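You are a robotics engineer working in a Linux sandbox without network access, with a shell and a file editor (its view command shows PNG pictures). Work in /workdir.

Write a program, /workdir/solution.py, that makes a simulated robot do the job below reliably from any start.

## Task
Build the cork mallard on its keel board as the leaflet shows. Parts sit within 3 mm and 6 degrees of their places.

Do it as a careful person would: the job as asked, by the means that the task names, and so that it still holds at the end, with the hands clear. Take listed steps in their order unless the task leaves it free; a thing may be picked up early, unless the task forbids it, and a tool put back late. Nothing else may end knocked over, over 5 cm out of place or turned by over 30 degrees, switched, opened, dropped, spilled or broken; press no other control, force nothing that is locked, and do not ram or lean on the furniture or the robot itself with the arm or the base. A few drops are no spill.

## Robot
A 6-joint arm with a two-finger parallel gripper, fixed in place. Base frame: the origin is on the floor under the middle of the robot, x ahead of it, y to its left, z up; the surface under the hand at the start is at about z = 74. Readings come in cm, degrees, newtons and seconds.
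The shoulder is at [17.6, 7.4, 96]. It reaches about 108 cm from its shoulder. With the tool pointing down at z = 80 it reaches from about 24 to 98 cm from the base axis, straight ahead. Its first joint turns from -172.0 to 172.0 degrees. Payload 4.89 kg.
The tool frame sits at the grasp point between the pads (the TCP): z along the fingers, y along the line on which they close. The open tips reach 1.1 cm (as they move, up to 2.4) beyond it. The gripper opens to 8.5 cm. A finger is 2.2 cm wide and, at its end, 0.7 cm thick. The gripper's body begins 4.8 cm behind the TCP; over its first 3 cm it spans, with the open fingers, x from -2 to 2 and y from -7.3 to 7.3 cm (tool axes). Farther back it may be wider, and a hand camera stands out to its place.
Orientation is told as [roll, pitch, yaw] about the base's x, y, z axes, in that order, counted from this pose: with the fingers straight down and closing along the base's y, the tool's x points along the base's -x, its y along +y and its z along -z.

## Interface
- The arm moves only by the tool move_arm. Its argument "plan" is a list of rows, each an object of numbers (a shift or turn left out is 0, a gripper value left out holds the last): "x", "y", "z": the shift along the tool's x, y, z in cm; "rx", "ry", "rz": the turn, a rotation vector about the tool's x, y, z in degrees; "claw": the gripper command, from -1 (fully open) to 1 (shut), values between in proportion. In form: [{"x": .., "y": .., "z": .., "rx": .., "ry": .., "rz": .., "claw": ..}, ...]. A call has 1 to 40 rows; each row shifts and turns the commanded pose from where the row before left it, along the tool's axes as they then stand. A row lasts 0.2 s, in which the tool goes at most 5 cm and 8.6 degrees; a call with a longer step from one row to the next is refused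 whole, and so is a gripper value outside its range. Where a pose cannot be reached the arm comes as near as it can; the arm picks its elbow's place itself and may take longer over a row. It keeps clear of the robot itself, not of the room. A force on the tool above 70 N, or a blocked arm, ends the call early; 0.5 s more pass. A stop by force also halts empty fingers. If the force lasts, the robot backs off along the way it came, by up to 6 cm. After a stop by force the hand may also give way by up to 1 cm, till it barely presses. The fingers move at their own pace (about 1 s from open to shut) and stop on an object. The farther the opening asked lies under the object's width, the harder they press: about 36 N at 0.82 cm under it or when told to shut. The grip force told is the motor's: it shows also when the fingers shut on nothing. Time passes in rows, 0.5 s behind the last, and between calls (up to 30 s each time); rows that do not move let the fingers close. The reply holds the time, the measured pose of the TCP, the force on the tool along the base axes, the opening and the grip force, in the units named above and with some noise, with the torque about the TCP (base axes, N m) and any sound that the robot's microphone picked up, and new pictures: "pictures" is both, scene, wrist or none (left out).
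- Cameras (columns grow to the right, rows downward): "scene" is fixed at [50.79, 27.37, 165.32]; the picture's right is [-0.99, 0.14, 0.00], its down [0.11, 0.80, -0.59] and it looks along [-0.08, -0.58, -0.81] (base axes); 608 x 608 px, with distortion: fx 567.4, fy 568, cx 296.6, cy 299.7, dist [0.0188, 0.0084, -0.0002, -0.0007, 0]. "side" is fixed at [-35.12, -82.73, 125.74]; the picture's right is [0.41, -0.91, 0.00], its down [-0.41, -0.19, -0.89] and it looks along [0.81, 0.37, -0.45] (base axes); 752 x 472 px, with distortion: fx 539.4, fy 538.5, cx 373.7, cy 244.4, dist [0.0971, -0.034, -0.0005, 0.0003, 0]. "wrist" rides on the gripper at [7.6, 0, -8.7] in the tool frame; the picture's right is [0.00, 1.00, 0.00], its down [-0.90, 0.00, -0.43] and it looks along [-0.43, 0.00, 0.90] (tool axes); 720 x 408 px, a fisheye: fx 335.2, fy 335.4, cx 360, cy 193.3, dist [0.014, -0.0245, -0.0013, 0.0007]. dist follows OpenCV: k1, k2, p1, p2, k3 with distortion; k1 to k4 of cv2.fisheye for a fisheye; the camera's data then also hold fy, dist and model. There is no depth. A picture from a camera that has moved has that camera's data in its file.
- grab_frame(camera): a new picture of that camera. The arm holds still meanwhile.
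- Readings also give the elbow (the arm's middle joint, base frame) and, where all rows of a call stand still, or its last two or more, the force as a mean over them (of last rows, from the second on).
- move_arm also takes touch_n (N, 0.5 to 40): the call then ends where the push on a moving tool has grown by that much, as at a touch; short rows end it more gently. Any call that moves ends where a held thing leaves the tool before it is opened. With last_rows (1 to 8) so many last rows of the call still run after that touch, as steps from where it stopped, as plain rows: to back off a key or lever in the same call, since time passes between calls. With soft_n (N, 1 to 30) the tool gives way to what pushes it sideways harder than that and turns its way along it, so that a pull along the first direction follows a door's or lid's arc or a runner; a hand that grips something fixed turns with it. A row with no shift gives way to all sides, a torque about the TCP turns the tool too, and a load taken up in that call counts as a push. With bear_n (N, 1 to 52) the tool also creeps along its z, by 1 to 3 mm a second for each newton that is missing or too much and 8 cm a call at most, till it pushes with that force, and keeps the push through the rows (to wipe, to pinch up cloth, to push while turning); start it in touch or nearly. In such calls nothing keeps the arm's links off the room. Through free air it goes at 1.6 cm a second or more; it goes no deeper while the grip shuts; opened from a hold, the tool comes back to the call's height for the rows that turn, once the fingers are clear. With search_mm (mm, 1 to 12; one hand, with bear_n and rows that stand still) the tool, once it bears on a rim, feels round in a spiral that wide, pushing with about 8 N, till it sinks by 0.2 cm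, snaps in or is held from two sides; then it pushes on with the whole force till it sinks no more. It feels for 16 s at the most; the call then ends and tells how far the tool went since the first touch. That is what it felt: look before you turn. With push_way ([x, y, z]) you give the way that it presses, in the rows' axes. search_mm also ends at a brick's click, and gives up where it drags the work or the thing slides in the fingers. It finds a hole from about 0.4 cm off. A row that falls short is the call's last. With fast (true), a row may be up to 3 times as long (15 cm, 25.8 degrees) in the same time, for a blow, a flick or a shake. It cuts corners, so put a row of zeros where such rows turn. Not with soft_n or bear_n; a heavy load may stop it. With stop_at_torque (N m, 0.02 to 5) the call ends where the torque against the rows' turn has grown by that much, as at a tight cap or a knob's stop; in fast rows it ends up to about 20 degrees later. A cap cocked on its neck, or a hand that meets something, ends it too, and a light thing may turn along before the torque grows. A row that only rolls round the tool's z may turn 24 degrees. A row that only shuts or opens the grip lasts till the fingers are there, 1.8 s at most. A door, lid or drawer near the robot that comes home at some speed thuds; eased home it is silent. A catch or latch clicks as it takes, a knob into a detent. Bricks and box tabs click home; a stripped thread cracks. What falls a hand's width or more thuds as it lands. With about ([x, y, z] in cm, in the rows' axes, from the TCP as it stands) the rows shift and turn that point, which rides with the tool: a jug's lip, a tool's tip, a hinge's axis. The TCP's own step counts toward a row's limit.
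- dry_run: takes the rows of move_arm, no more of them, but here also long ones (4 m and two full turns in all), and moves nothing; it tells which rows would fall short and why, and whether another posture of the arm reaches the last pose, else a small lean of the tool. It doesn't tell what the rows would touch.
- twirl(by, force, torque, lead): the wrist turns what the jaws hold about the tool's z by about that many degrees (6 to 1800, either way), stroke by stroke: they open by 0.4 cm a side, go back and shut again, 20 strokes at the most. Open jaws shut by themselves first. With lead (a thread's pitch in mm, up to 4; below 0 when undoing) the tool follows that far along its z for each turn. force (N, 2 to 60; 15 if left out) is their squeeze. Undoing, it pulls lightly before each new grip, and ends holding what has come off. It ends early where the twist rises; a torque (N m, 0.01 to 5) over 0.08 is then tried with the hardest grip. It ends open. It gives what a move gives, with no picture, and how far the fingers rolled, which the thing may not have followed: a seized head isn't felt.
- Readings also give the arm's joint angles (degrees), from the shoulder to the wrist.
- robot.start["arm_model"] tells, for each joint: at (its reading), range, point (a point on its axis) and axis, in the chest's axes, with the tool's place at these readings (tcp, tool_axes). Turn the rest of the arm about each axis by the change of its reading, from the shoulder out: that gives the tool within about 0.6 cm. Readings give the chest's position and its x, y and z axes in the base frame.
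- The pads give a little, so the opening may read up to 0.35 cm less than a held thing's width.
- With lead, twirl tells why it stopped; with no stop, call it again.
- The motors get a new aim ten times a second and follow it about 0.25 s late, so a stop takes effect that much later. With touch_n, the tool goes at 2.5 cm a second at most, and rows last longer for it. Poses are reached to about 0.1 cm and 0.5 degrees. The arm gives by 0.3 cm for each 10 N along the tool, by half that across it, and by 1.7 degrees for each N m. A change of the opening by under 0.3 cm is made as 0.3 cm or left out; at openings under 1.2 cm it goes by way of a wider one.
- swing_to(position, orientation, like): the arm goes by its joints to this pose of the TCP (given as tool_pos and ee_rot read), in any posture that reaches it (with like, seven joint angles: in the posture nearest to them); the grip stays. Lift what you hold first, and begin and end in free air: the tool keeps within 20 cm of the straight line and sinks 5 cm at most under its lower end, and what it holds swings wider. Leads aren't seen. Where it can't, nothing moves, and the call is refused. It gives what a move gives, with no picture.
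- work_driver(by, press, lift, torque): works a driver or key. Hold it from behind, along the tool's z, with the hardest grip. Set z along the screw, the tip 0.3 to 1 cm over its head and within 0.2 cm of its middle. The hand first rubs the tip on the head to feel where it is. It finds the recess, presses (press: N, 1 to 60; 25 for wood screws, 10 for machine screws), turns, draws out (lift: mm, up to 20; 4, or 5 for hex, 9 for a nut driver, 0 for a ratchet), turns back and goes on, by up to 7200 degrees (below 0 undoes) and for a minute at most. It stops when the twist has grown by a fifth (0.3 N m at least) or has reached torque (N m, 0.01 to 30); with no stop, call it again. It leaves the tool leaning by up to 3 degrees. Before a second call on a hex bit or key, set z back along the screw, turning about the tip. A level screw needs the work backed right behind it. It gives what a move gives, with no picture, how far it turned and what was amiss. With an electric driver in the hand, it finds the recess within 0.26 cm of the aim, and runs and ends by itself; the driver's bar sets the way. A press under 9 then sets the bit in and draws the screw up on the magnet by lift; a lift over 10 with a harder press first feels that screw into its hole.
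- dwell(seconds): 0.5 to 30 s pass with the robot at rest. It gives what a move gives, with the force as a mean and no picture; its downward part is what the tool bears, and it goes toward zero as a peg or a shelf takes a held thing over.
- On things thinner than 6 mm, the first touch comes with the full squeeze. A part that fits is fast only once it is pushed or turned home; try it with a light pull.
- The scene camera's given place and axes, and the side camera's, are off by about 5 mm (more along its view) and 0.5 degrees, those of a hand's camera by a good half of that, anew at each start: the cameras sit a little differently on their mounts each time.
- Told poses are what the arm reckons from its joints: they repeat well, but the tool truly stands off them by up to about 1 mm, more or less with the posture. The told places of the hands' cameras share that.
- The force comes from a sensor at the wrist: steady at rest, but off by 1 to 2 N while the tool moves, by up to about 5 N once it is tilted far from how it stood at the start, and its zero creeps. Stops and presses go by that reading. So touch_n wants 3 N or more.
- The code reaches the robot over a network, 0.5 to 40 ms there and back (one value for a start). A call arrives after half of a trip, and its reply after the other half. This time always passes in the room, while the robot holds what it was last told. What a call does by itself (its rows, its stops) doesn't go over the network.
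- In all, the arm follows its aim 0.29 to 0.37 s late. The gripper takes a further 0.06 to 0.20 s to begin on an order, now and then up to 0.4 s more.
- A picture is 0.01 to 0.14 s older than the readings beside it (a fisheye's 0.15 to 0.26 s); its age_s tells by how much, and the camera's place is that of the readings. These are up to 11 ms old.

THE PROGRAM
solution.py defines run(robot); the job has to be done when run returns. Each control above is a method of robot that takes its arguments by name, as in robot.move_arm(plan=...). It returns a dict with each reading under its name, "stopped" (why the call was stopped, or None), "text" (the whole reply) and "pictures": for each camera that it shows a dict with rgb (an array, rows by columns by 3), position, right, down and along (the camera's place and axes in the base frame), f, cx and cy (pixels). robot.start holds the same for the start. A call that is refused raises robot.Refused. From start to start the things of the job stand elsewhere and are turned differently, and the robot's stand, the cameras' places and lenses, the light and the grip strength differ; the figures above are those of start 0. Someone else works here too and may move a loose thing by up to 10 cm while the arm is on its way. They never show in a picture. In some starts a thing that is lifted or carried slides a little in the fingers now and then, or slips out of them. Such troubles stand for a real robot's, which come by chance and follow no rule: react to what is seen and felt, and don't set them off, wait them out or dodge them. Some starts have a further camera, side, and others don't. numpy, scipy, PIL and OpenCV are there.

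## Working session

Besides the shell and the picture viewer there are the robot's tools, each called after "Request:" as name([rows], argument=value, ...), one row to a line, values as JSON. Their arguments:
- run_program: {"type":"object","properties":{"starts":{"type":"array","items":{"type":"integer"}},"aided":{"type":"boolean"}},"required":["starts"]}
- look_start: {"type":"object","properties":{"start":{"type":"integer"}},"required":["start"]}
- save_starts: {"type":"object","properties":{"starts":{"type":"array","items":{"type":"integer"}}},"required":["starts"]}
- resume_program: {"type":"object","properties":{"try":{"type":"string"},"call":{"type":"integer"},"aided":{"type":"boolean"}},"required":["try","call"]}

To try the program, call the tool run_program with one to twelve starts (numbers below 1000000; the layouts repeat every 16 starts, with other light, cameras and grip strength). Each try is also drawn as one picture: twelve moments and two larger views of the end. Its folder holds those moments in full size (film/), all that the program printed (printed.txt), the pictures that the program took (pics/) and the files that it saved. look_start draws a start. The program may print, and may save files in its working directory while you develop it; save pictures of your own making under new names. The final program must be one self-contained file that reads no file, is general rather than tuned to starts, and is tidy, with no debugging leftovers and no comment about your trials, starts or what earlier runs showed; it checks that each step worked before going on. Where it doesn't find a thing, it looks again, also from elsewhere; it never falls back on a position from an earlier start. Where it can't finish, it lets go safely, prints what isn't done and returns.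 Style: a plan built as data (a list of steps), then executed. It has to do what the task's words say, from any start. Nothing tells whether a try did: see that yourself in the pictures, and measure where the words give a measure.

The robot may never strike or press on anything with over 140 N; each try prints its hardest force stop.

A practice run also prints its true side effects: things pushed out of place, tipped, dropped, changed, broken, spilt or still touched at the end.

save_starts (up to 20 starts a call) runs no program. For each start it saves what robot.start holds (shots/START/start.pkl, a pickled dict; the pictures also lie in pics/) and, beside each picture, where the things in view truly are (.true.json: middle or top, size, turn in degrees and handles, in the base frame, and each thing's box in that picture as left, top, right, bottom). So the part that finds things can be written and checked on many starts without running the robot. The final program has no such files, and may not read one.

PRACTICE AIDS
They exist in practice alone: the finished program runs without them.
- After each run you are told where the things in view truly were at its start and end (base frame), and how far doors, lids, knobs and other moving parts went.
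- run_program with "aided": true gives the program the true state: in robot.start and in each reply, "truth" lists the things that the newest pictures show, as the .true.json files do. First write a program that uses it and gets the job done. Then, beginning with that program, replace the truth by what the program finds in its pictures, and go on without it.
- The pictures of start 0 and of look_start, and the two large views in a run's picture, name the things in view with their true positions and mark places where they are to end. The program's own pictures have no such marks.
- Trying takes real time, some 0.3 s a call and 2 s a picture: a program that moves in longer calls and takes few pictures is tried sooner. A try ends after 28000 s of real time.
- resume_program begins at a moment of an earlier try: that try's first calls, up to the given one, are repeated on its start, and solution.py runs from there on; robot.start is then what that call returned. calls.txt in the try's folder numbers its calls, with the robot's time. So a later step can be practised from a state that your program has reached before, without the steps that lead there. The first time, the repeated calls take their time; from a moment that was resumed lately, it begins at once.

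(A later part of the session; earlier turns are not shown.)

```bash
cd /workdir && ls && wc -l src/*.py && cat mk.sh && cat src/a_vision.py src/b_parts.py
```

```text
ba.py
cam.py
col.py
dev.py
ed.py
hz.py
lab.py
lib0.py
load.py
m.py
m1.py
m2.py
m3.py
m4.py
m5.py
meas.py
mk.sh
mont.py
mount0.npy
old
pics
proto.py
rep.py
runs
shapefit.py
shots
solution.py
src
start0
survey.py
t1.py
t2.py
t3.py
v
  469 src/a_vision.py
  212 src/b_parts.py
  153 src/d_find.py
  138 src/e_arm.py
  164 src/f_bench.py
   36 src/g_plan.py
  158 src/h_choose.py
  171 src/i_work.py
  297 src/j_build.py
 1798 total
#!/bin/sh
cd /workdir && cat src/[a-z]_*.py "$@" > solution.py && python -c "import solution" && wc -l solution.py
"""Builds the cork mallard on its keel board, part by part as the leaflet shows.

The parts are known by their shapes and colours. Each is found in the hand camera's pictures, gripped, measured
in the fingers, eased onto its pins and checked where it sits. Lengths are in cm, angles in degrees.
"""
import itertools
from dataclasses import dataclass
from functools import cached_property
from typing import NamedTuple

import cv2
import numpy as np
from scipy.spatial import ConvexHull, KDTree
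from scipy.spatial.transform import Rotation

# ---------------------------------------------------------------- poses (4 x 4 matrices)

EX, EY, EZ = np.eye(3)
inverse = np.linalg.inv


def pose(at=(0, 0, 0), turn=(0, 0, 0)):
    """A pose from a position and a rotation vector; many poses from arrays of them."""
    at, turn = np.broadcast_arrays(at, turn)
    result = np.zeros(at.shape[:-1] + (4, 4))
    rotation = Rotation.from_rotvec(np.array(turn, float).reshape(-1, 3), degrees=True)
    result[..., :3, :3] = rotation.as_matrix().reshape(at.shape + (3,))
    result[..., :3, 3] = at
    result[..., 3, 3] = 1
    return result


def flat(x, y, z, yaw=0.0):
    return pose((x, y, z), (0, 0, yaw))


def spins(angles, axis=EZ):
    return pose(turn=np.outer(angles, axis))


def apply(frame, points):
    return np.asarray(points, float) @ frame[:3, :3].T + frame[:3, 3]


def apply_each(frames, points):
    return points @ np.swapaxes(frames[..., :3, :3], -1, -2) + frames[..., None, :3, 3]


def shifted(frame, by):
    return pose(by) @ frame


def turn_of(frame):
    return Rotation.from_matrix(frame[:3, :3]).as_rotvec(degrees=True)


def yaw_of(frame):
    return np.degrees(np.arctan2(frame[1, 0], frame[0, 0]))


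def wrap(angle):
    return (angle + 180) % 360 - 180


def unit(vectors):
    vectors = np.asarray(vectors, float)
    return vectors / np.maximum(np.linalg.norm(vectors, axis=-1, keepdims=True), 1e-12)


def norm(vector):
    return float(np.linalg.norm(vector))


def angle_between(first, last):
    return np.degrees(np.arccos(np.clip(np.sum(unit(first) * unit(last), -1), -1, 1)))


def turn_between(first, last):
    """The rotation vector of the shortest turn from one direction to the other."""
    return unit(np.cross(first, last)) * angle_between(first, last)


# ---------------------------------------------------------------- shapes

# How the colour changes across an edge: this mix of red, green and blue falls going outward.
LIGHT = (0.6, 0.4, 0.0)
SHADE = (-0.5, -0.5, 0.0)
WARM = (0.9, 0.0, -0.9)
ANY = (0.0, 0.0, 0.0)


class Solid:
    """A convex body; its outline, and its sharp upper edges if 'crease' is set, show in pictures."""

    def __init__(self, points, outline=None, crease=None, keep=None):
        self.points = np.asarray(points, float)
        hull = ConvexHull(self.points)
        self.triangles = self.points[hull.simplices]
        self.planes = np.unique(hull.equations.round(5), axis=0)
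        face, corner = np.nonzero(hull.neighbors > np.arange(len(hull.neighbors))[:, None])
        ends = np.stack([hull.simplices[face, (corner + k) % 3] for k in (1, 2)], 1)
        normals = np.stack([hull.equations[face, :3], hull.equations[hull.neighbors[face, corner], :3]], 1)
        normals = np.where(normals[:, :1, 2:] >= normals[:, 1:, 2:], normals, normals[:, ::-1])
        used = np.sum(normals[:, 0] * normals[:, 1], 1) < 0.99999
        if keep:
            used &= keep(self.points[ends].mean(1))
        self.ends, self.normals = ends[used], normals[used]
        self.outline, self.crease = outline, crease

    @cached_property
    def skin(self):
        """Points spread over the surface."""
        first, second, third = np.swapaxes(self.triangles, 0, 1)
        areas = np.linalg.norm(np.cross(second - first, third - first), axis=1) / 2
        chance = np.random.default_rng(0)
        count = int(min(6 * areas.sum(), 3000))
        chosen = self.triangles[chance.choice(len(areas), count, p=areas / areas.sum())]
        return np.concatenate([self.points, np.sum(chosen * chance.dirichlet((1, 1, 1), count)[..., None], 1)])

    def holds(self, points, margin=0.0):
        return (points @ self.planes[:, :3].T + self.planes[:, 3]).max(1) < margin

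    def covers(self, eye, points):
        """Which of the points lie behind this body, seen from the eye."""
        height = self.planes[:, :3] @ eye + self.planes[:, 3] + 0.01
        rate = (points - eye) @ self.planes[:, :3].T
        share = -height / np.where(np.abs(rate) < 1e-9, 1e-9, rate)
        enter = np.where(rate < 0, share, 0).max(1)
        leave = np.where(rate >= 0, share, 1).min(1)
        return enter < np.minimum(leave, 1)


class Rim:
    """The mouth of a hole (or a marking) on a flat face, listed anticlockwise about the face's normal."""

    def __init__(self, points, outline=LIGHT, crease=LIGHT, face=EZ, closed=True):
        self.points = np.asarray(points, float)
        index = np.arange(len(self.points) - (not closed))
        self.ends = np.stack([index, (index + 1) % len(self.points)], 1)
        walls = unit(np.cross(face, self.points[self.ends[:, 1]] - self.points[self.ends[:, 0]]))
        self.normals = np.stack([np.broadcast_to(face, walls.shape), walls], 1)
        self.outline, self.crease = outline, crease


class Shape:
    """Solids and rims; 'hollow' is a solid that is cut out of the others."""

    def __init__(self, *pieces, hollow=None):
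        self.pieces, self.hollow = pieces, hollow
        self.solids = [piece for piece in pieces if isinstance(piece, Solid)]
        points = np.concatenate([solid.points for solid in self.solids])
        self.low, self.high = points.min(0), points.max(0)
        self.middle = (self.low + self.high) / 2
        self.radius = norm(self.high - self.middle)
        ways = np.random.default_rng(0).normal(size=(3, 150)) / (self.high - self.low)[:, None]
        self.corners = points[np.unique((points @ ways).argmax(0))]

    @cached_property
    def skin(self):
        points = np.concatenate([solid.skin for solid in self.solids])
        return points[~self.hollow.holds(points)] if self.hollow else points

    def edges(self, eye, spacing):
        """Points on the edges that show from the eye: place, direction, way out and tone, three numbers each."""
        found = [np.zeros((0, 12))]
        for piece in self.pieces:
            first, last = piece.points[piece.ends[:, 0]], piece.points[piece.ends[:, 1]]
            sight = unit(eye - (first + last) / 2)
            facing = np.sum(piece.normals * sight[:, None], 2)
            shows = facing > 0
            outline = shows[:, 0] & ~shows[:, 1] if isinstance(piece, Rim) else shows[:, 0] != shows[:, 1]
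            sharp = np.sum(piece.normals[:, 0] * piece.normals[:, 1], 1) < 0.6
            crease = shows.all(1) & sharp & (facing[:, 1] > 0.03)
            for chosen, tone in ((outline, piece.outline), (crease, piece.crease)):
                index = np.nonzero(chosen)[0]
                if tone is None or not len(index):
                    continue
                run = last[index] - first[index]
                length = np.linalg.norm(np.cross(run, sight[index]), axis=1) / spacing
                total = np.cumsum(length)
                marks = np.arange(0.5, total[-1])
                which = np.searchsorted(total, marks)
                share = 1 - (total[which] - marks) / length[which]
                index, run = index[which], run[which]
                place = first[index] + share[:, None] * run
                upper, lower = piece.normals[index, 0], piece.normals[index, 1]
                across = unit(np.cross(run, sight[index]))
                out = upper + lower if chosen is outline else lower - upper
                across *= np.sign(np.sum(across * out, 1))[:, None]
                seen = np.ones(len(place), bool)
                for solid in self.solids:
                    if solid is not piece and not (isinstance(piece, Rim) and solid is self.solids[0]):
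                        seen &= ~solid.covers(eye, place + 0.06 * across)
                found.append(np.column_stack([place, unit(run), across, np.tile(tone, (len(place), 1))])[seen])
        return np.concatenate(found)


def at_height(outline, z):
    return np.column_stack([outline, np.full(len(outline), z)])


def stack(*layers):
    return np.concatenate([at_height(outline, z) for outline, z in layers])


def circle(radius, x=0.0, count=32):
    angle = np.arange(count) * 2 * np.pi / count
    return np.column_stack([x + radius * np.cos(angle), radius * np.sin(angle)])


def oblong(half_x, half_y, x=0.0, corner=0.0):
    if not corner:
        return np.array([(half_x, -half_y), (half_x, half_y), (-half_x, half_y), (-half_x, -half_y)]) + (x, 0)
    half = np.array([(half_x - corner, -half_y), (half_x, corner - half_y),
                     (half_x, half_y - corner), (half_x - corner, half_y)])
    return np.concatenate([half, -half]) + (x, 0)


def egg(x, half_length, half_width, count=64):
    angle = (np.arange(count) + 0.5) * 2 * np.pi / count
    along, across = (np.sign(wave) * np.abs(wave) ** (1 / 1.2) for wave in (np.cos(angle), np.sin(angle)))
    return np.column_stack([x + half_length * along, half_width * across * (1 + 0.12 * along)])


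def ball(middle, radius, count=5):
    lift = (np.arange(count) + 0.5) * np.pi / count
    return np.asarray(middle) + radius * stack(*[(circle(np.sin(a), count=2 * count), np.cos(a)) for a in lift])


def lattice(xs, ys, zs):
    return np.array(list(itertools.product(xs, ys, zs)), float)


def block(low, high):
    return lattice(*zip(low, high))


# ---------------------------------------------------------------- the hand

FULL_OPENING = 8.5
HAND_CAMERA = (7.6, 0.0, -8.7)
DOWN = pose(turn=(0, 180, 0))


def hand_at(x, y, z, heading):
    """The tool pointing down; its camera looks along the heading."""
    return flat(x, y, z, heading) @ DOWN


def tip_reach(opening):
    """How far the fingertips stand beyond the TCP; they swing on 5.7 cm links."""
    return 5.7 * np.sqrt(1 - (opening / 11.4 - 0.104) ** 2) - 3.27


def backed_off(tool, distance):
    return tool @ pose((0, 0, -distance))


def behind_tips(tips, opening):
    """The tool's pose when its fingertips stand at 'tips'."""
    return backed_off(tips, tip_reach(opening))


def hand_blocks(opening):
    """The fingers and the palm as boxes (low and high corners) in the tool frame."""
    tip, half = tip_reach(opening), opening / 2
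    blocks = [((-2.0, -7.3, -8.0), (2.0, 7.3, -4.8))]
    for side in (-1, 1):
        for depth, inner, outer, top, bottom in ((1.1, half, half + 0.8, tip - 3.9, tip),
                                                 (0.8, half, half + 1.5, tip - 3.9, tip - 1.9),
                                                 (1.9, half + 0.2, half + 3.2, -4.8, tip - 3.7)):
            near, far = sorted((side * inner, side * outer))
            blocks.append(((-depth, near, top), (depth, far, bottom)))
    return np.array(blocks)


# The gripper's body, its camera and its plug, with some room to spare.
HAND_REAR = np.array([((-4.8, -4.8, -22.0), (4.8, 4.8, -8.0)), ((0.0, -3.0, -13.0), (10.8, 3.0, -7.4)),
                      ((-6.8, -3.0, -14.0), (0.0, 3.0, -7.5))])


# ---------------------------------------------------------------- pictures

# Colours as logarithms: brightness, red over blue, green over both; counted from those of the blue table top.
TABLE_COLOUR = (4.67, -0.31, 0.05)
PALETTE = {"table": [(0, 0, 0), (-0.6, 0, 0)], "grey": [(0.05, 0.32, -0.05)], "white": [(0.75, 0.42, -0.02)],
           "pale": [(0.62, 0.74, 0.02)], "tan": [(0.22, 1.0, 0.065)], "brown": [(-0.42, 0.88, 0.005)],
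           "wood": [(-0.4, 1.45, 0.2), (-1.1, 1.9, 0.38), (-0.85, 1.55, 0)], "black": [(-1.6, 0.3, 0)],
           "green": [(-0.72, -0.2, 0.7), (-1.4, -0.45, 0.9)],
           "yellow": [(0.2, 1.5, 0.36), (0.1, 1.9, 0.53), (-0.2, 2.45, 0.8)]}
# How far a colour, in other light, passes for another.
PASSES_FOR = {"tan": {"pale": 0.6, "wood": 0.5, "brown": 0.2}, "pale": {"white": 0.7, "tan": 0.5},
              "brown": {"wood": 0.6, "black": 0.4}, "white": {"pale": 0.4, "grey": 0.3}, "yellow": {"wood": 0.2}}
UNSEEN = len(PALETTE)


def likeness(colour):
    """For each label of a picture, how well it goes with the colour."""
    return np.array([1.0 if label == colour else PASSES_FOR.get(colour, {}).get(label, 0.0)
                     for label in [*PALETTE, None]])


class View:
    """One picture with its lens and the told place of its camera."""

    def __init__(self, picture, tool=None, opening=None):
        self.rgb = cv2.GaussianBlur(np.asarray(picture["rgb"], np.float32), (0, 0), 0.6)
        self.focal = np.array([picture["f"], picture.get("fy", picture["f"])], float)
        self.centre = np.array([picture["cx"], picture["cy"]], float)
        self.dist = np.append(np.asarray(picture.get("dist", ()), float), np.zeros(5))[:5]
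        self.fisheye = picture.get("model") == "fisheye"
        self.told = pose(picture["position"])
        axes = np.column_stack([picture["right"], picture["down"], picture["along"]])
        self.told[:3, :3] = Rotation.from_matrix(axes).as_matrix()
        self.tool = tool
        self.hand = [] if tool is None else [Solid(block(low - 0.12, high + 0.12)) for low, high in hand_blocks(opening)]

    def camera(self, mount):
        """The camera's pose; 'mount' corrects how the hand camera sits on the gripper."""
        return self.told if self.tool is None else self.told @ pose(mount[:3], mount[3:])

    def pixels(self, points):
        """Where points, given in the camera's frame, show."""
        k = self.dist
        if self.fisheye:
            radius = np.maximum(np.hypot(points[..., :1], points[..., 1:2]), 1e-9)
            angle = np.minimum(np.arctan2(radius, points[..., 2:]), 1.4)
            bent = angle * np.polyval([k[3], k[2], k[1], k[0], 1], angle ** 2)
            return points[..., :2] * (bent / radius) * self.focal + self.centre
        depth = np.maximum(points[..., 2], 1e-3)
        x, y = (np.clip(points[..., axis] / depth, -1.2, 1.2) for axis in (0, 1))
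        square = x * x + y * y
        gain = np.polyval([k[4], k[1], k[0], 1], square)
        return np.stack([x * gain + 2 * k[2] * x * y + k[3] * (square + 2 * x * x),
                         y * gain + 2 * k[3] * x * y + k[2] * (square + 2 * y * y)], -1) * self.focal + self.centre
< truncated lines 383-426 >
...* (before - after) / np.minimum(before - 2 * middle + after, -1e-6)
        return steps[best] + np.clip(fine, -0.25, 0.25), np.where(merit[rows, best] > 0, middle, 0)


class Match(NamedTuple):
    """Points of a shape's edges, the pixels where the picture has these edges, and how plain they are there."""
    view: View
    points: np.ndarray
    pixels: np.ndarray
    outward: np.ndarray
    offset: np.ndarray
    weight: np.ndarray


def match_edges(view, mount, shape, place, reach, screens):
    """Pair the edges of the shape at 'place' with those in the picture; None if too little shows."""
    camera = view.camera(mount)
    to_camera = inverse(camera) @ place
    eye = inverse(to_camera)[:3, 3]
    edges = shape.edges(eye, 3 * norm(eye - shape.middle) / view.focal[0])
    pixels = view.pixels(apply(to_camera, edges[:, :3]))
    seen = view.inside(pixels)
    for solids, where in [(view.hand, view.tool)] + [(thing.kind.shape.solids, thing.place) for thing in screens]:
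        for solid in solids:
            back = inverse(where) @ place
            seen[seen] = ~solid.covers(apply(back, eye), apply(back, edges[seen, :3]))
    if seen.sum() < 8:
        return None
    edges, pixels = edges[seen], pixels[seen]
    along, across = (view.pixels(apply(to_camera, edges[:, :3] + 0.01 * edges[:, k:k + 3])) - pixels for k in (3, 6))
    outward = unit(along[:, ::-1] * (1, -1))
    outward *= np.sign(np.sum(outward * across, 1))[:, None]
    offset, contrast = view.find_edges(pixels, outward, edges[:, 9:], reach)
    return Match(view, edges[:, :3], pixels + offset[:, None] * outward, outward, offset,
                 np.clip((contrast - 2) / 10, 0, 1))


def settle(misses, weight, values, spread, scale):
    """Robust Gauss-Newton steps; 'spread' is how far each value is expected to lie from zero."""
    free = np.nonzero(spread > 0)[0]
    values = np.array(values, float)
    miss = misses(values)
    slopes = np.column_stack([(misses(values + 0.01 * np.eye(len(values))[k]) - miss) / 0.01 for k in free])
    prior = 1 / spread[free] ** 2
    for _ in range(3):
        trust = weight / (1 + (miss / scale) ** 2) ** 2 / max(1.0, scale) ** 2
        stiffness = slopes.T @ (trust[:, None] * slopes) + np.diag(prior)
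        step = -np.linalg.solve(stiffness, slopes.T @ (trust * miss) + prior * values[free])
        values[free] += step
        miss = miss + slopes @ step
    return values


class Fit(NamedTuple):
    place: np.ndarray
    score: float
    mount: np.ndarray


def fit_shape(shape, place, views, mount, spread, pivot=None, screens=(), reaches=(8, 5, 3, 2, 2), mount_spread=0.0):
    """Move the shape from 'place' till its edges lie on those in the views.

    'spread' tells how freely it shifts and turns in the axes of 'pivot' (its own, if left out), and 'reaches'
    how many pixels away edges are sought in each round. The score is the share of its edges that were found.
    """
    pivot = place if pivot is None else pivot
    own = inverse(pivot) @ place
    spread = np.concatenate([spread, np.full(6, mount_spread)])
    values = np.zeros(12)

    def state(trial):
        return pivot @ pose(trial[:3], trial[3:6]) @ own, mount + trial[6:]

    def match_all(reach):
        now, mounted = state(values)
        return [match for view in views if (match := match_edges(view, mounted, shape, now, reach, screens))]

    def misses(trial):
        now, mounted = state(trial)
        return np.concatenate([
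            np.sum((match.view.pixels(apply(inverse(match.view.camera(mounted)) @ now, match.points)) - match.pixels)
                   * match.outward, 1) for match in matches])

    for reach in reaches:
        matches = match_all(reach)
        if matches:
            weight = np.concatenate([match.weight for match in matches])
            values = settle(misses, weight, values, spread, max(0.7, reach / 2.5))
    found = [np.minimum(2 * match.weight, 1) * np.exp(-0.5 * match.offset ** 2) for match in match_all(3)]
    now, mounted = state(values)
    return Fit(now, float(np.concatenate(found + [np.zeros(4)]).mean()), mounted)


# ---------------------------------------------------------------- the kit

# Each part has x toward the duck's breast, z up and its underside at z = 0; the keel board has its top there.
POST_X, DOWEL_X, PEG_XS = 8.0, -8.0, (2.4, -2.6)
POST_TOP, DOWEL_TOP, PEG_TOP = 8.55, 6.06, 1.75
KEEL_HEIGHT = 4.2


def pin(outline, x, height):
    slim = outline * (1 - 0.13 / np.abs(outline).max())
    return stack((outline + (x, 0), 0), (outline + (x, 0), height - 0.17), (slim + (x, 0), height))


def keel_shape():
    board = stack((egg(0.2, 12.27, 5.3), 0), (egg(0.2, 11.87, 5.0), -0.6))
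    return Shape(Solid(board, LIGHT, LIGHT, keep=lambda at: at[:, 2] > -0.01),
                 Solid(pin(oblong(0.69, 0.69), POST_X, POST_TOP), ANY),
                 Solid(pin(circle(0.5), DOWEL_X, DOWEL_TOP), ANY),
                 *[Solid(pin(circle(0.4), x, PEG_TOP), SHADE) for x in PEG_XS])


def cradle_shape():
    return Shape(Solid(block((-11.5, -5.5, -KEEL_HEIGHT), (11.5, 5.5, 0.7 - KEEL_HEIGHT))),
                 Solid(block((-10.5, -4, -KEEL_HEIGHT), (10.5, 4, -0.6))))


def on_card(xs, heights, behind=0.0):
    """Points of the leaflet, which leans back on its stand."""
    return np.array([(x, 0.573 * (z - 0.55) + behind, z) for x in xs for z in heights])


def leaflet_shape():
    return Shape(Solid(np.concatenate([on_card((-21, 21), (0.55, 26.64), behind) for behind in (0, 0.1)]), (0.6, 0, 0)))


def stand_shape():
    return Shape(*[Solid(np.concatenate([on_card((x, x + 10.5), (0.55, 26.64)), lattice((x, x + 10.5), (0, 19.5), [0])]))
                   for x in (-21, -10.5, 0, 10.5)])


def ring_shape(top, bottom, height, tone, notched=False):
    cavity = oblong(5.7, 2.8, 0.1, 1.4)
    pieces = [Solid(stack((top, height), (bottom, 0)), ANY, tone,
                    keep=lambda at: (at[:, 2] < 0.01) | (at[:, 0] > -9.5) | (not notched)),
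              Rim(at_height(oblong(0.757, 0.757, POST_X), height)),
              Rim(at_height(circle(0.55, DOWEL_X), 0.76 if notched else height)),
              Rim(at_height(cavity, height), WARM)]
    if notched:
        pieces.append(Rim(at_height([(-10, -1.87), (-6.2, -1.87), (-6.2, 1.87), (-10, 1.87)], height), closed=False))
    return Shape(*pieces, hollow=Solid(stack((cavity, -1), (cavity, 3))))


def back_shape():
    shelf = egg(-0.28, 10.21, 4.18)
    ridge = [(x, side * half, z) for side in (-1, 1) for x, half, z in
             ((2.4, 1.1, 2.0), (1.5, 1.1, 3.5), (-4.5, 1.1, 3.5), (-4.5, 1.1, 2.0), (-8.8, 0.3, 3.3), (-8.0, 0.45, 2.0))]
    return Shape(Solid(stack((egg(0.2, 11.41, 4.91), 0), (shelf, 0.94)), ANY, keep=lambda at: at[:, 2] < 0.01),
                 Rim(at_height(oblong(0.75, 0.75, POST_X), 0.94)),
                 Rim(at_height(shelf[np.r_[10:-12:-1]], 0.94), closed=False),
                 Solid(stack((shelf[11:-11], 0.94), (egg(-1.6, 7.0, 2.6)[5:-5], 1.9))), Solid(ridge))


def tail_shape():
    half = np.array([(1.61, 1.8), (-5.18, 1.8), (-6.48, 1.55), (-7.4, 1.0), (-7.79, 0.4)])
    outline = np.concatenate([half, half[::-1] * (1, -1)])
    return Shape(Solid(stack((outline, 0), (outline, 1.0)), LIGHT, LIGHT), Rim(at_height(circle(0.545), 1.0)),
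                 Solid(block((-5.7, -0.36, 1.0), (-3.8, 0.36, 3.0))))


def disc_shape(radius, height, hole, tone):
    return Shape(Solid(stack((circle(radius), 0), (circle(radius), height)), tone, LIGHT), Rim(at_height(hole, height)))


def head_shape():
    along = np.concatenate([np.sin(np.linspace(-1.5, 0, 10)), np.linspace(0.13, 0.89, 7)])
    skull = stack(*[(circle((1 - abs(x) ** 2.2) ** (1 / 2.2), count=28), x) for x in along])
    socket = np.column_stack([np.full(4, 3.42), oblong(0.64, 0.42) + (0, 3.445)])
    return Shape(Solid(skull[:, [2, 0, 1]] * (2.9, 2.03, 2.15) + (0.84, 0, 3.81), ANY),
                 Solid(stack((circle(1.85), 0), (circle(1.7), 3.0)), ANY, keep=lambda at: at[:, 2] < 2.5),
                 Rim(socket, (0, 1.5, 0), (0, 1.5, 0), EX),
                 *[Solid(ball((1.925, side * 1.72, 4.49), 0.27), (0.3, -1.2, 0)) for side in (-1, 1)])


def bill_shape():
    sections = ((0, 1.0, 1.82), (2.0, 1.06, 1.09), (3.37, 0.99, 0.65), (3.93, 0.51, 0.47))
    body = [(x, side * (half - cut), z) for x, half, top in sections for side in (-1, 1)
            for z, cut in ((0.12, 0.08), (0.2, 0), (top - 0.08, 0), (top, 0.08))]
    tenon = [(x, side * (0.6 - cut), 0.876 + level * (0.38 - cut)) for x, cut in ((0, 0), (-1.38, 0), (-1.5, 0.12))
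             for side in (-1, 1) for level in (-1, 1)]
    return Shape(Solid(body, (1, 0, -0.4)), Solid(tenon, (1, 0, -0.4), LIGHT, keep=lambda at: at[:, 0] < -0.01))


class Grip(NamedTuple):
    """A line on which the fingers can close: the tool's axes at its middle, the part's width along it, and how
    far the fingertips go past it."""
    frame: np.ndarray
    width: float
    depth: float


def grips(spots, width, depth, headings=(180, 0)):
    return [Grip(hand_at(*spot, heading), width, depth) for spot in spots for heading in headings]


@dataclass(eq=False)
class Kind:
    name: str
    shape: Shape
    colours: dict = None  # points of the part by the colour that shows there, its main colour first
    grips: list = ()  # those by which it is fitted
    spare_grips: list = ()  # those by which it is only moved or set upright
    turns: tuple = (0,)  # turns about z that leave it the same
    doubts: tuple = (0, 180)  # turns about z that only its edges tell apart
    topples: tuple = ()  # its directions that can point down after a fall
    rights_from: float = 0.0  # let go at this tilt, it still falls flat

    @cached_property
    def marks(self):
        return np.concatenate(list(self.colours.values()))

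    @cached_property
    def credits(self):
        return np.array([likeness(colour) for colour, points in self.colours.items() for _ in points])

    def lying_on(self, down):
        """The pose with that direction of the part down, its lowest point at z = 0 and its middle over the origin."""
        turned = pose(turn=turn_between(down, -EZ))
        middle = apply(turned, self.shape.middle)
        return shifted(turned, (-middle[0], -middle[1], -apply(turned, self.shape.skin)[:, 2].min()))


def ring(name, colour, shape, wall, width, grip_x):
    top = np.concatenate([egg(0.1, shape.high[0] - 2.3, wall + 0.1, 24), oblong(6.5, 1.8)])
    return Kind(name, shape, {colour: at_height(top, 1.75), "table": lattice((-3, 0, 3), (-0.8, 0.8), [0.9])},
                [grip for x, heading in ((grip_x, 180), (-grip_x, 0))
                 for grip in grips([(x, wall, 1.0), (x, -wall, 1.0)], width, 0.7, [heading])],
                grips([(x, side * (wall + 0.025 * x - 0.1), 1.0) for x in (-3, 3) for side in (-1, 1)], width, 0.7))


KEEL = Kind("keel board", keel_shape(), {"pale": stack((egg(0.2, 11.3, 4.6, 24), 0), (egg(0.2, 5.5, 2, 8), 0))})
CRADLE = Kind("cradle", cradle_shape())
LEAFLET = Kind("leaflet", leaflet_shape(),
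               {"white": on_card((-20.5, -19, -15, -9, -3, 3, 9, 15, 19, 20.5), (1.1, 2.5, 6, 11, 18, 25)),
                "table": np.concatenate([lattice(np.linspace(-24, 24, 13), (-1.5, -3), [0.55]),
                                         on_card((-25, -22.5, 22.5, 25), (0.55, 2, 4, 6))])}, doubts=(0,))
STAND = Kind("leaflet's stand", stand_shape())
WEIGHT = Kind("ballast weight", disc_shape(1.7, 1.38, circle(0.45), ANY),
              {"grey": stack((circle(1.3, count=10), 1.2), (circle(1.2, count=6), 0.4))},
              grips([(0, 0, 0.75)], 3.4, 0.5, [0]), turns=tuple(range(0, 360, 15)), doubts=(0,),
              topples=[EY], rights_from=45)
TAN_RING = ring("tan cork ring", "tan", ring_shape(egg(0.2, 12.99, 5.6), egg(0, 12.2, 5.25), 1.8, WARM), 4.2, 2.8, 0)
DARK_RING = ring("dark cork ring", "brown", ring_shape(egg(0.18, 12.77, 5.51), egg(0.2, 12.95, 5.6), 1.75, ANY),
                 4.2, 2.8, 0.5)
NOTCHED_RING = ring("notched cork ring", "tan",
                    ring_shape(egg(0.05, 11.51, 4.9), egg(0.17, 12.92, 5.48), 1.75, WARM, True), 4.05, 2.6, 0.5)
TAIL = Kind("tail board", tail_shape(),
            {"white": np.concatenate([lattice((1.2, -1, -3, -5.5), (-1.35, 1.35), (0.3, 0.8)),
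                                      lattice((-1.6, -7.1), (-0.4, 0.4), [0.6])])},
            grips([(-4.9, 0, 0.6)], 3.6, 0.4),
            grips([(x, 0, 0.6) for x in (0.3, -2.5)], 3.6, 0.4)
            + [Grip(pose((-1.8, y, 0.5), (side * 90, 0, 0)), 1.0, 0.6) for y in (-0.8, 0.8) for side in (-1, 1)],
            topples=[EY, -EY, (0, 0.81, 0.58), (0, -0.81, 0.58), (0.35, 0, 0.94)], rights_from=45)
BACK = Kind("cork back", back_shape(),
            {"brown": stack((egg(0, 10.4, 4.1, 24)[5:-5], 0.6), (egg(-1, 5, 1.8, 8), 1.5)),
             "tan": lattice((6.3, 7.2, 8.2), (-1.6, 1.6), [0.94])},
            grips([(0.3, 0, 2.9)], 2.45, 0.6, [180]) + grips([(-0.5, 0, 2.9)], 2.45, 0.6, [0]),
            grips([(-2.5, 0, 2.9)], 2.45, 0.6))
COLLAR = Kind("neck collar", disc_shape(1.96, 0.92, oblong(0.755, 0.755), LIGHT),
              {"white": stack((circle(1.55, count=12), 0.7), (circle(1.5, count=6), 0.25))},
              grips([(0, 0, 0.55)], 3.92, 0.35, [0]), grips([(0, 0, 0.55)], 3.92, 0.35, (22, 45, 68)),
              turns=(0, 90, 180, 270), doubts=(0, 30, 60), topples=[EY, EX + EY], rights_from=45)
HEAD = Kind("mallard head", head_shape(),
            {"green": stack((circle(1.45, count=8), 0.35), (circle(1.4, count=4), 1.6), (egg(0.7, 2.3, 1.6, 8), 3.8),
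                            (circle(0.9, 0.8, 4), 5.3))},
            grips([(1.0, 0, 3.8)], 3.95, 1.2), grips([(0.68, 0, 3.8)], 5.48, 1.0, (90, 270)),
            topples=[(0, 1, -0.05), (0, -1, -0.05), (1, 0, -0.56), EX, -EX], rights_from=8)
BILL = Kind("bill", bill_shape(),
            {"yellow": np.concatenate([lattice([0.35], (-0.65, 0.65), (0.45, 1.4)), lattice([1.7], (-0.7, 0.7), (0.4, 0.9)),
                                       lattice([3.1], (-0.65, 0.65), [0.4]), [(3.6, 0, 0.3), (1, 0, 0.8), (2.4, 0, 0.5)]]),
             "pale": lattice([-1.1], (-0.25, 0.25), [0.88])},
            grips([(1.6, 0, 0.75)], 2.1, 0.45), grips([(1.2, 0, 0.55)], 5.43, 0.5, (90, 270)),
            topples=[EY, -EY, (0.33, 0, 0.94)], rights_from=25)


@dataclass(eq=False)
class Thing:
    """Something of that kind at a place; 'quality' tells how well the pictures bear it out."""
    kind: Kind
    place: np.ndarray
    quality: float = 0.0

    @property
    def lost(self):
        return self.quality == 0

    @property
    def middle(self):
        return apply(self.place, self.kind.shape.middle)

    @property
    def tilt(self):
        return angle_between(self.place[:3, 2], EZ)

    @property
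    def heights(self):
        return apply(self.place, self.kind.shape.corners)[:, 2]


def best_first(things, least=0.0):
    return sorted((thing for thing in things if thing.quality >= least), key=lambda thing: -thing.quality)
```

```bash
cd /workdir && cat src/d_find.py src/e_arm.py
```

```text
# ---------------------------------------------------------------- finding things

CELL = 0.75
MAP = np.stack(np.meshgrid(*[np.arange(-125, 125, CELL)] * 2, indexing="ij"), -1)


def distances_from(cells):
    return cv2.distanceTransform((~cells).astype(np.uint8), cv2.DIST_L2, 5) * CELL


def map_index(points):
    return tuple(np.moveaxis(np.clip(np.round((points[..., :2] - MAP[0, 0]) / CELL).astype(int), 0, len(MAP) - 1), -1, 0))


def cells_of(points):
    cells = np.zeros(MAP.shape[:2], bool)
    cells[map_index(points)] = True
    return cells


def cells_near(point, radius):
    return np.linalg.norm(MAP - point[:2], axis=-1) < radius


def higher_than(thing, others):
    return [other for other in others if other.heights.max() > thing.heights.max()]


class Sight:
    """The colours of a view, less what the hand and the screening things hide."""

    def __init__(self, view, mount, screens):
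        self.view = view
        self.eye = view.camera(mount)[:3, 3]
        self.to_camera = inverse(view.camera(mount))
        self.ceiling = np.zeros(view.labels.shape, np.float32)
        bodies = [apply(thing.place, solid.skin) for thing in screens for solid in thing.kind.shape.solids]
        bodies += [apply(view.tool, solid.skin) for solid in view.hand]
        for body in sorted(bodies, key=lambda points: points[:, 2].max()):
            outline = cv2.convexHull(view.pixels(apply(self.to_camera, body)).round().astype(np.int32))
            cv2.fillConvexPoly(self.ceiling, outline, body[:, 2].max())

    def labels_at(self, points):
        pixels = self.view.pixels(apply(self.to_camera, points)) + 0.5
        columns, rows = (np.clip(pixels[..., axis].astype(int), 0, self.ceiling.shape[1 - axis] - 1) for axis in (0, 1))
        return np.where(points[..., 2] > self.ceiling[rows, columns], self.view.labels[rows, columns], UNSEEN)


class Finder:
    """Seeks things in a set of views: by their colours first, then by their edges."""

    def __init__(self, views, mount, screens=()):
        self.views, self.mount, self.screens = views, mount, screens
        self.sights = [Sight(view, mount, screens) for view in views]
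        self.chance = np.random.default_rng(0)

    def colour_map(self, colour, cells, z):
        """For the given cells of the map, in what share of the views that colour shows there at height z."""
        labels = np.array([sight.labels_at(at_height(MAP[cells], z)) for sight in self.sights])
        shares = np.zeros(cells.shape, np.float32)
        shares[cells] = likeness(colour)[labels].sum(0) / np.maximum((labels != UNSEEN).sum(0), 1)
        return shares

    def table_cells(self, z):
        """The cells of the map that lie on the table top."""
        blue = (self.colour_map("table", np.ones(MAP.shape[:2], bool), z) > 0.6).astype(np.uint8)
        count, patches, sizes, _ = cv2.connectedComponentsWithStats(cv2.morphologyEx(blue, cv2.MORPH_OPEN, np.ones((3, 3))))
        cells = np.zeros_like(blue)
        if count > 1:
            largest = patches == 1 + sizes[1:, cv2.CC_STAT_AREA].argmax()
            cv2.fillConvexPoly(cells, cv2.convexHull(cv2.findNonZero(largest.astype(np.uint8))), 1)
        return cells > 0

    def colour_fit(self, kind, places):
        """For each place, how well the part shows in its colours there with other colours round it."""
        shape, count = kind.shape, len(kind.marks)
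        marks, corners = apply_each(places, kind.marks), apply_each(places, shape.corners)
        right, seen, spilt, beside = np.zeros((4, len(places)))
        for sight in self.sights:
            labels = sight.labels_at(marks)
            right += kind.credits[np.arange(count), labels].sum(1)
            seen += (labels != UNSEEN).sum(1)
            line = unit(marks.mean(1) - sight.eye)
            sideways = unit(np.cross(line, EX))
            ways = circle(1, count=14) @ np.stack([sideways, np.cross(line, sideways)], 1)
            outmost = np.take_along_axis(corners, (ways @ np.swapaxes(corners, 1, 2)).argmax(2)[..., None], 1)
            labels = sight.labels_at(outmost + (0.35 + 0.04 * shape.radius) * ways)
            spilt += kind.credits[0, labels].sum(1)
            beside += (labels != UNSEEN).sum(1)
        return right / np.maximum(seen + 2, 0.75 * count) * (1 - 0.7 * (spilt + 0.5) / (beside + 1))

    def seeds(self, kind, cells, level):
        """Spots at that level where the part's main colour gathers."""
        size = int(min((kind.shape.high - kind.shape.low)[:2]) / CELL) | 1
        shares = cv2.blur(self.colour_map(next(iter(kind.colours)), cells, level + kind.marks[:, 2].mean()
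                                          - kind.shape.low[2]), (size, size))
        stride = 1 + size // 9
        shares, spots = (shares * cells)[::stride, ::stride].ravel(), MAP[::stride, ::stride].reshape(-1, 2)
        best = np.argsort(-shares)[:900]
        return at_height(spots[best[shares[best] > 0.25]], level)

    def climb(self, kind, places, free):
        """Nudge the places, keeping the best each time, till the colours fit; 'free' lets them tilt and rise."""
        scale = np.array([1, 1, free, 0, 0, 0]) * (0.35 + 0.05 * kind.shape.radius) + np.array([0, 0, 0, free, free, 1]) * 7
        for share in (1.0, 1.0, 0.8, 0.6, 0.4, 0.25):
            copies = np.repeat(places, 16 if free else 10, 0)
            nudges = self.chance.normal(size=(len(copies), 6)) * scale * share
            middles = apply_each(copies, kind.shape.middle[None])[:, 0]
            places = np.concatenate([places, pose(middles + nudges[:, :3], nudges[:, 3:]) @ pose(-middles) @ copies])
            places = places[np.argsort(-self.colour_fit(kind, places))[:8]]
        return places[0]

    def refine(self, kind, place, spread, **options):
        """The thing as its edges put it, moving from 'place' about its middle."""
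        rough = Thing(kind, place)
        fit = fit_shape(kind.shape, place, self.views, self.mount, spread, pose(rough.middle),
                        higher_than(rough, self.screens), **options)
        return Thing(kind, fit.place, fit.score * float(self.colour_fit(kind, fit.place[None])[0]) ** 0.5)

    def close_in(self, kind, places, free):
        """What the best of these rough places leads to, turned each way that its colours leave in doubt."""
        start = self.climb(kind, places, free)
        middle = apply(start, kind.shape.middle)
        things = [self.refine(kind, shifted(spin, middle) @ shifted(start, -middle),
                              (1, 1, 0.5, 8, 8, 8) if free else (1, 1, 0, 0, 0, 8)) for spin in spins(kind.doubts)]
        return [Thing(kind, thing.place, thing.quality * (0.92 if free else 1)) for thing in things]

    def search(self, kind, levels, free=False, most=3):
        """The likeliest finds of a kind, best first. 'levels' pairs heights with the cells where a thing may lie
        at that height; unless 'free' is set, it stands upright."""
        seeds = np.concatenate([self.seeds(kind, cells, level) for level, cells in levels])
        rests = [kind.lying_on(down) for down in [-EZ, *(kind.topples if free else ())]]
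        if not len(seeds):
            return []
        if len(seeds) > 250:
            rough = np.max([self.colour_fit(kind, pose(seeds) @ spin @ rests[0]) for spin in spins(range(0, 360, 45))], 0)
            seeds = seeds[np.argsort(-rough)[:250]]
        places = np.array([[pose(seeds) @ spin @ rest for spin in spins(range(0, 360, 15))] for rest in rests])
        scores = np.array([[self.colour_fit(kind, row) for row in rows] for rows in places])
        floor = max(0.2, 0.55 * scores.max())
        finds = []
        while len(finds) < most and scores.max() > floor:
            near = np.linalg.norm(seeds - seeds[scores.max((0, 1)).argmax()], axis=1) < 1.5 + 0.4 * kind.shape.radius
            local = scores[:, :, near].reshape(len(rests), -1)
            trials = []
            for rest in np.argsort(-local.max(1))[:4]:
                best = places[rest][:, near].reshape(-1, 4, 4)[np.argsort(-local[rest])[:16]]
                trials += self.close_in(kind, best, False) + (self.close_in(kind, best, True) if free else [])
            finds.append(max(trials, key=lambda thing: thing.quality))
            scores[:, :, near] = 0
        return best_first(finds)


# ---------------------------------------------------------------- the arm

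def tool_pose(reading):
    result = pose(reading["tool_pos"])
    result[:3, :3] = Rotation.from_euler("xyz", reading["ee_rot"], degrees=True).as_matrix() @ DOWN[:3, :3]
    return result


class Arm:
    """Knows the arm's build, keeps track of its commanded pose ('aim') and turns poses into rows."""

    def __init__(self, robot):
        self.robot = robot
        model = robot.start["arm_model"]
        chest = np.asarray(robot.start["chest position"], float)
        points, axes = np.asarray(model["point"]) + chest, np.asarray(model["axis"])
        self.base = points[0]
        self.upper_arm, self.forearm = (norm(np.cross(points[b] - points[a], axes[1])) for a, b in ((1, 3), (3, 4)))
        self.offset = (points[6] - points[0]) @ axes[1]
        self.link = abs((points[6] - points[5]) @ axes[5])
        self.hand = (model["tcp"] + chest - points[5]) @ axes[6]
        self.roll_limit = model["range"][6][1] - 4
        self.claw = 1 - 2 * min(robot.start["gripper_width"] / FULL_OPENING, 1)
        self.read(robot.start)
        self.aim = self.tool

    def read(self, reading):
        self.reading = reading
        self.tool = tool_pose(reading)
        self.opening = reading["gripper_width"]
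        self.force = np.asarray(reading.get("mean force", reading["contact_force"]), float)

    def posture(self, tool):
        """For a tool pose: the wrist (from the base), the first joint's angle, the elbow's axis and the wrist's link."""
        wrist = tool[:3, 3] - self.hand * tool[:3, 2] - self.base
        swing = np.arctan2(wrist[1], wrist[0]) - np.arcsin(min(self.offset / np.hypot(*wrist[:2]), 1))
        axis = np.array([-np.sin(swing), np.cos(swing), 0])
        return wrist, np.degrees(swing), axis, unit(np.cross(axis, tool[:3, 2]))

    def spare(self, tool):
        """How much reach is left."""
        wrist, _, axis, link = self.posture(tool)
        return self.upper_arm + self.forearm - norm(np.cross(wrist + self.link * link, axis))

    def roll(self, tool):
        """The last joint's angle."""
        link = self.posture(tool)[3]
        return np.degrees(np.arctan2(-link @ tool[:3, 1], link @ tool[:3, 0]))

    def reaches(self, tool):
        return self.spare(tool) > 0.6 and abs(self.roll(tool)) < self.roll_limit

    def inward(self, tool, distance):
        return shifted(tool, distance * unit((self.base - tool[:3, 3]) * (1, 1, 0)))

    def within_reach(self, tool):
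        """The pose, drawn toward the base as far as needed."""
        for _ in range(40):
            if self.spare(tool) > 0.6:
                break
            tool = self.inward(tool, 1)
        return tool

    def balls(self, tool):
        """The middles and radii of balls that hold the wrist and the forearm."""
        wrist, _, axis, link = self.posture(tool)
        bend = wrist + self.link * link
        end = bend - (bend @ axis) * axis
        cosine = min((end @ end + self.forearm ** 2 - self.upper_arm ** 2) / (2 * norm(end) * self.forearm), 1)
        to_elbow = np.cross(unit(end), axis) * np.sqrt(1 - cosine ** 2) - unit(end) * cosine
        middles = [wrist, bend, (bend + end) / 2] + [end + length * to_elbow for length in (0, 8, 16, 24, 32)]
        return self.base + middles, np.array([7.3] * 4 + [6.2] * 4)

    def heading(self, tool):
        """The tool's heading, counted so that the last joint stays in its range between any two, and its lean."""
        lean = turn_between(-EZ, tool[:3, 2])
        rough = self.posture(tool)[1] - self.roll(tool)
        return rough + wrap(yaw_of(pose(turn=-lean) @ tool @ DOWN) - rough), lean

    def turning(self, tool):
        """How far the hand has to turn to get to that pose."""
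        return abs(self.heading(tool)[0] - self.heading(self.aim)[0])

    def between(self, first, last, step):
        """Poses on the straight way from the first (left out) to the last, a row apart."""
        start, end = (np.hstack([tool[:3, 3], *self.heading(tool)]) for tool in (first, last))
        change = end - start
        count = int(np.ceil(max(norm(change[:3]) / step, (abs(change[3]) + norm(change[4:])) / 8.2, 1e-3)))
        rows = np.linspace(start, end, count + 1)[1:]
        return list(pose(rows[:, :3], rows[:, 4:]) @ spins(rows[:, 3]) @ DOWN)

    def follow(self, poses, **options):
        """Go through the poses, a row each; False if the arm was stopped on the way."""
        for first in range(0, len(poses), 40):
            path = [self.aim] + poses[first:first + 40]
            steps = [inverse(before) @ after for before, after in zip(path, path[1:])]
            rows = [dict(zip(("x", "y", "z", "rx", "ry", "rz", "claw"),
                             np.round([*step[:3, 3], *turn_of(step), self.claw], 5).tolist())) for step in steps]
            self.read(self.robot.move_arm(plan=rows, **options))
            self.aim = path[-1]
            if self.reading["stopped"]:
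                self.aim = self.tool
                if "row's line" in self.reading["stopped"]:
                    way = unit(path[-1][:3, 3] - path[0][:3, 3])
                    nearest = min(path, key=lambda tool: norm(tool[:3, 3] - self.tool[:3, 3]))
                    self.aim = shifted(nearest, way * ((self.tool[:3, 3] - nearest[:3, 3]) @ way))
                return False
        return True

    def move(self, *targets, step=4.5, **options):
        """Go straight to each target in turn, halting at each; False if the arm was stopped on the way."""
        poses = []
        for first, last in zip((self.aim,) + targets, targets):
            poses += self.between(first, last, step) + [last]
        return self.follow(poses, **options)

    def trim(self):
        """In free air, take the commanded pose to lie within the arm's usual error of the measured one."""
        shift, turn = self.tool[:3, 3] - self.aim[:3, 3], turn_of(self.tool @ inverse(self.aim))
        aim = pose(turn=turn - np.clip(turn, -0.45, 0.45)) @ self.aim
        aim[:3, 3] = self.aim[:3, 3] + shift - np.clip(shift, -0.12, 0.12)
        self.aim = aim

    def rest(self, **options):
        self.follow([self.aim] * 2, **options)

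    def set_opening(self, opening):
        claw = float(np.clip(1 - 2 * opening / FULL_OPENING, -1, 1))
        if claw != self.claw:
            self.claw = claw
            self.rest()

    def view(self):
        """A new picture of the hand camera."""
        self.rest(pictures="wrist")
        return View(self.reading["pictures"]["wrist"], self.tool, self.opening)
```

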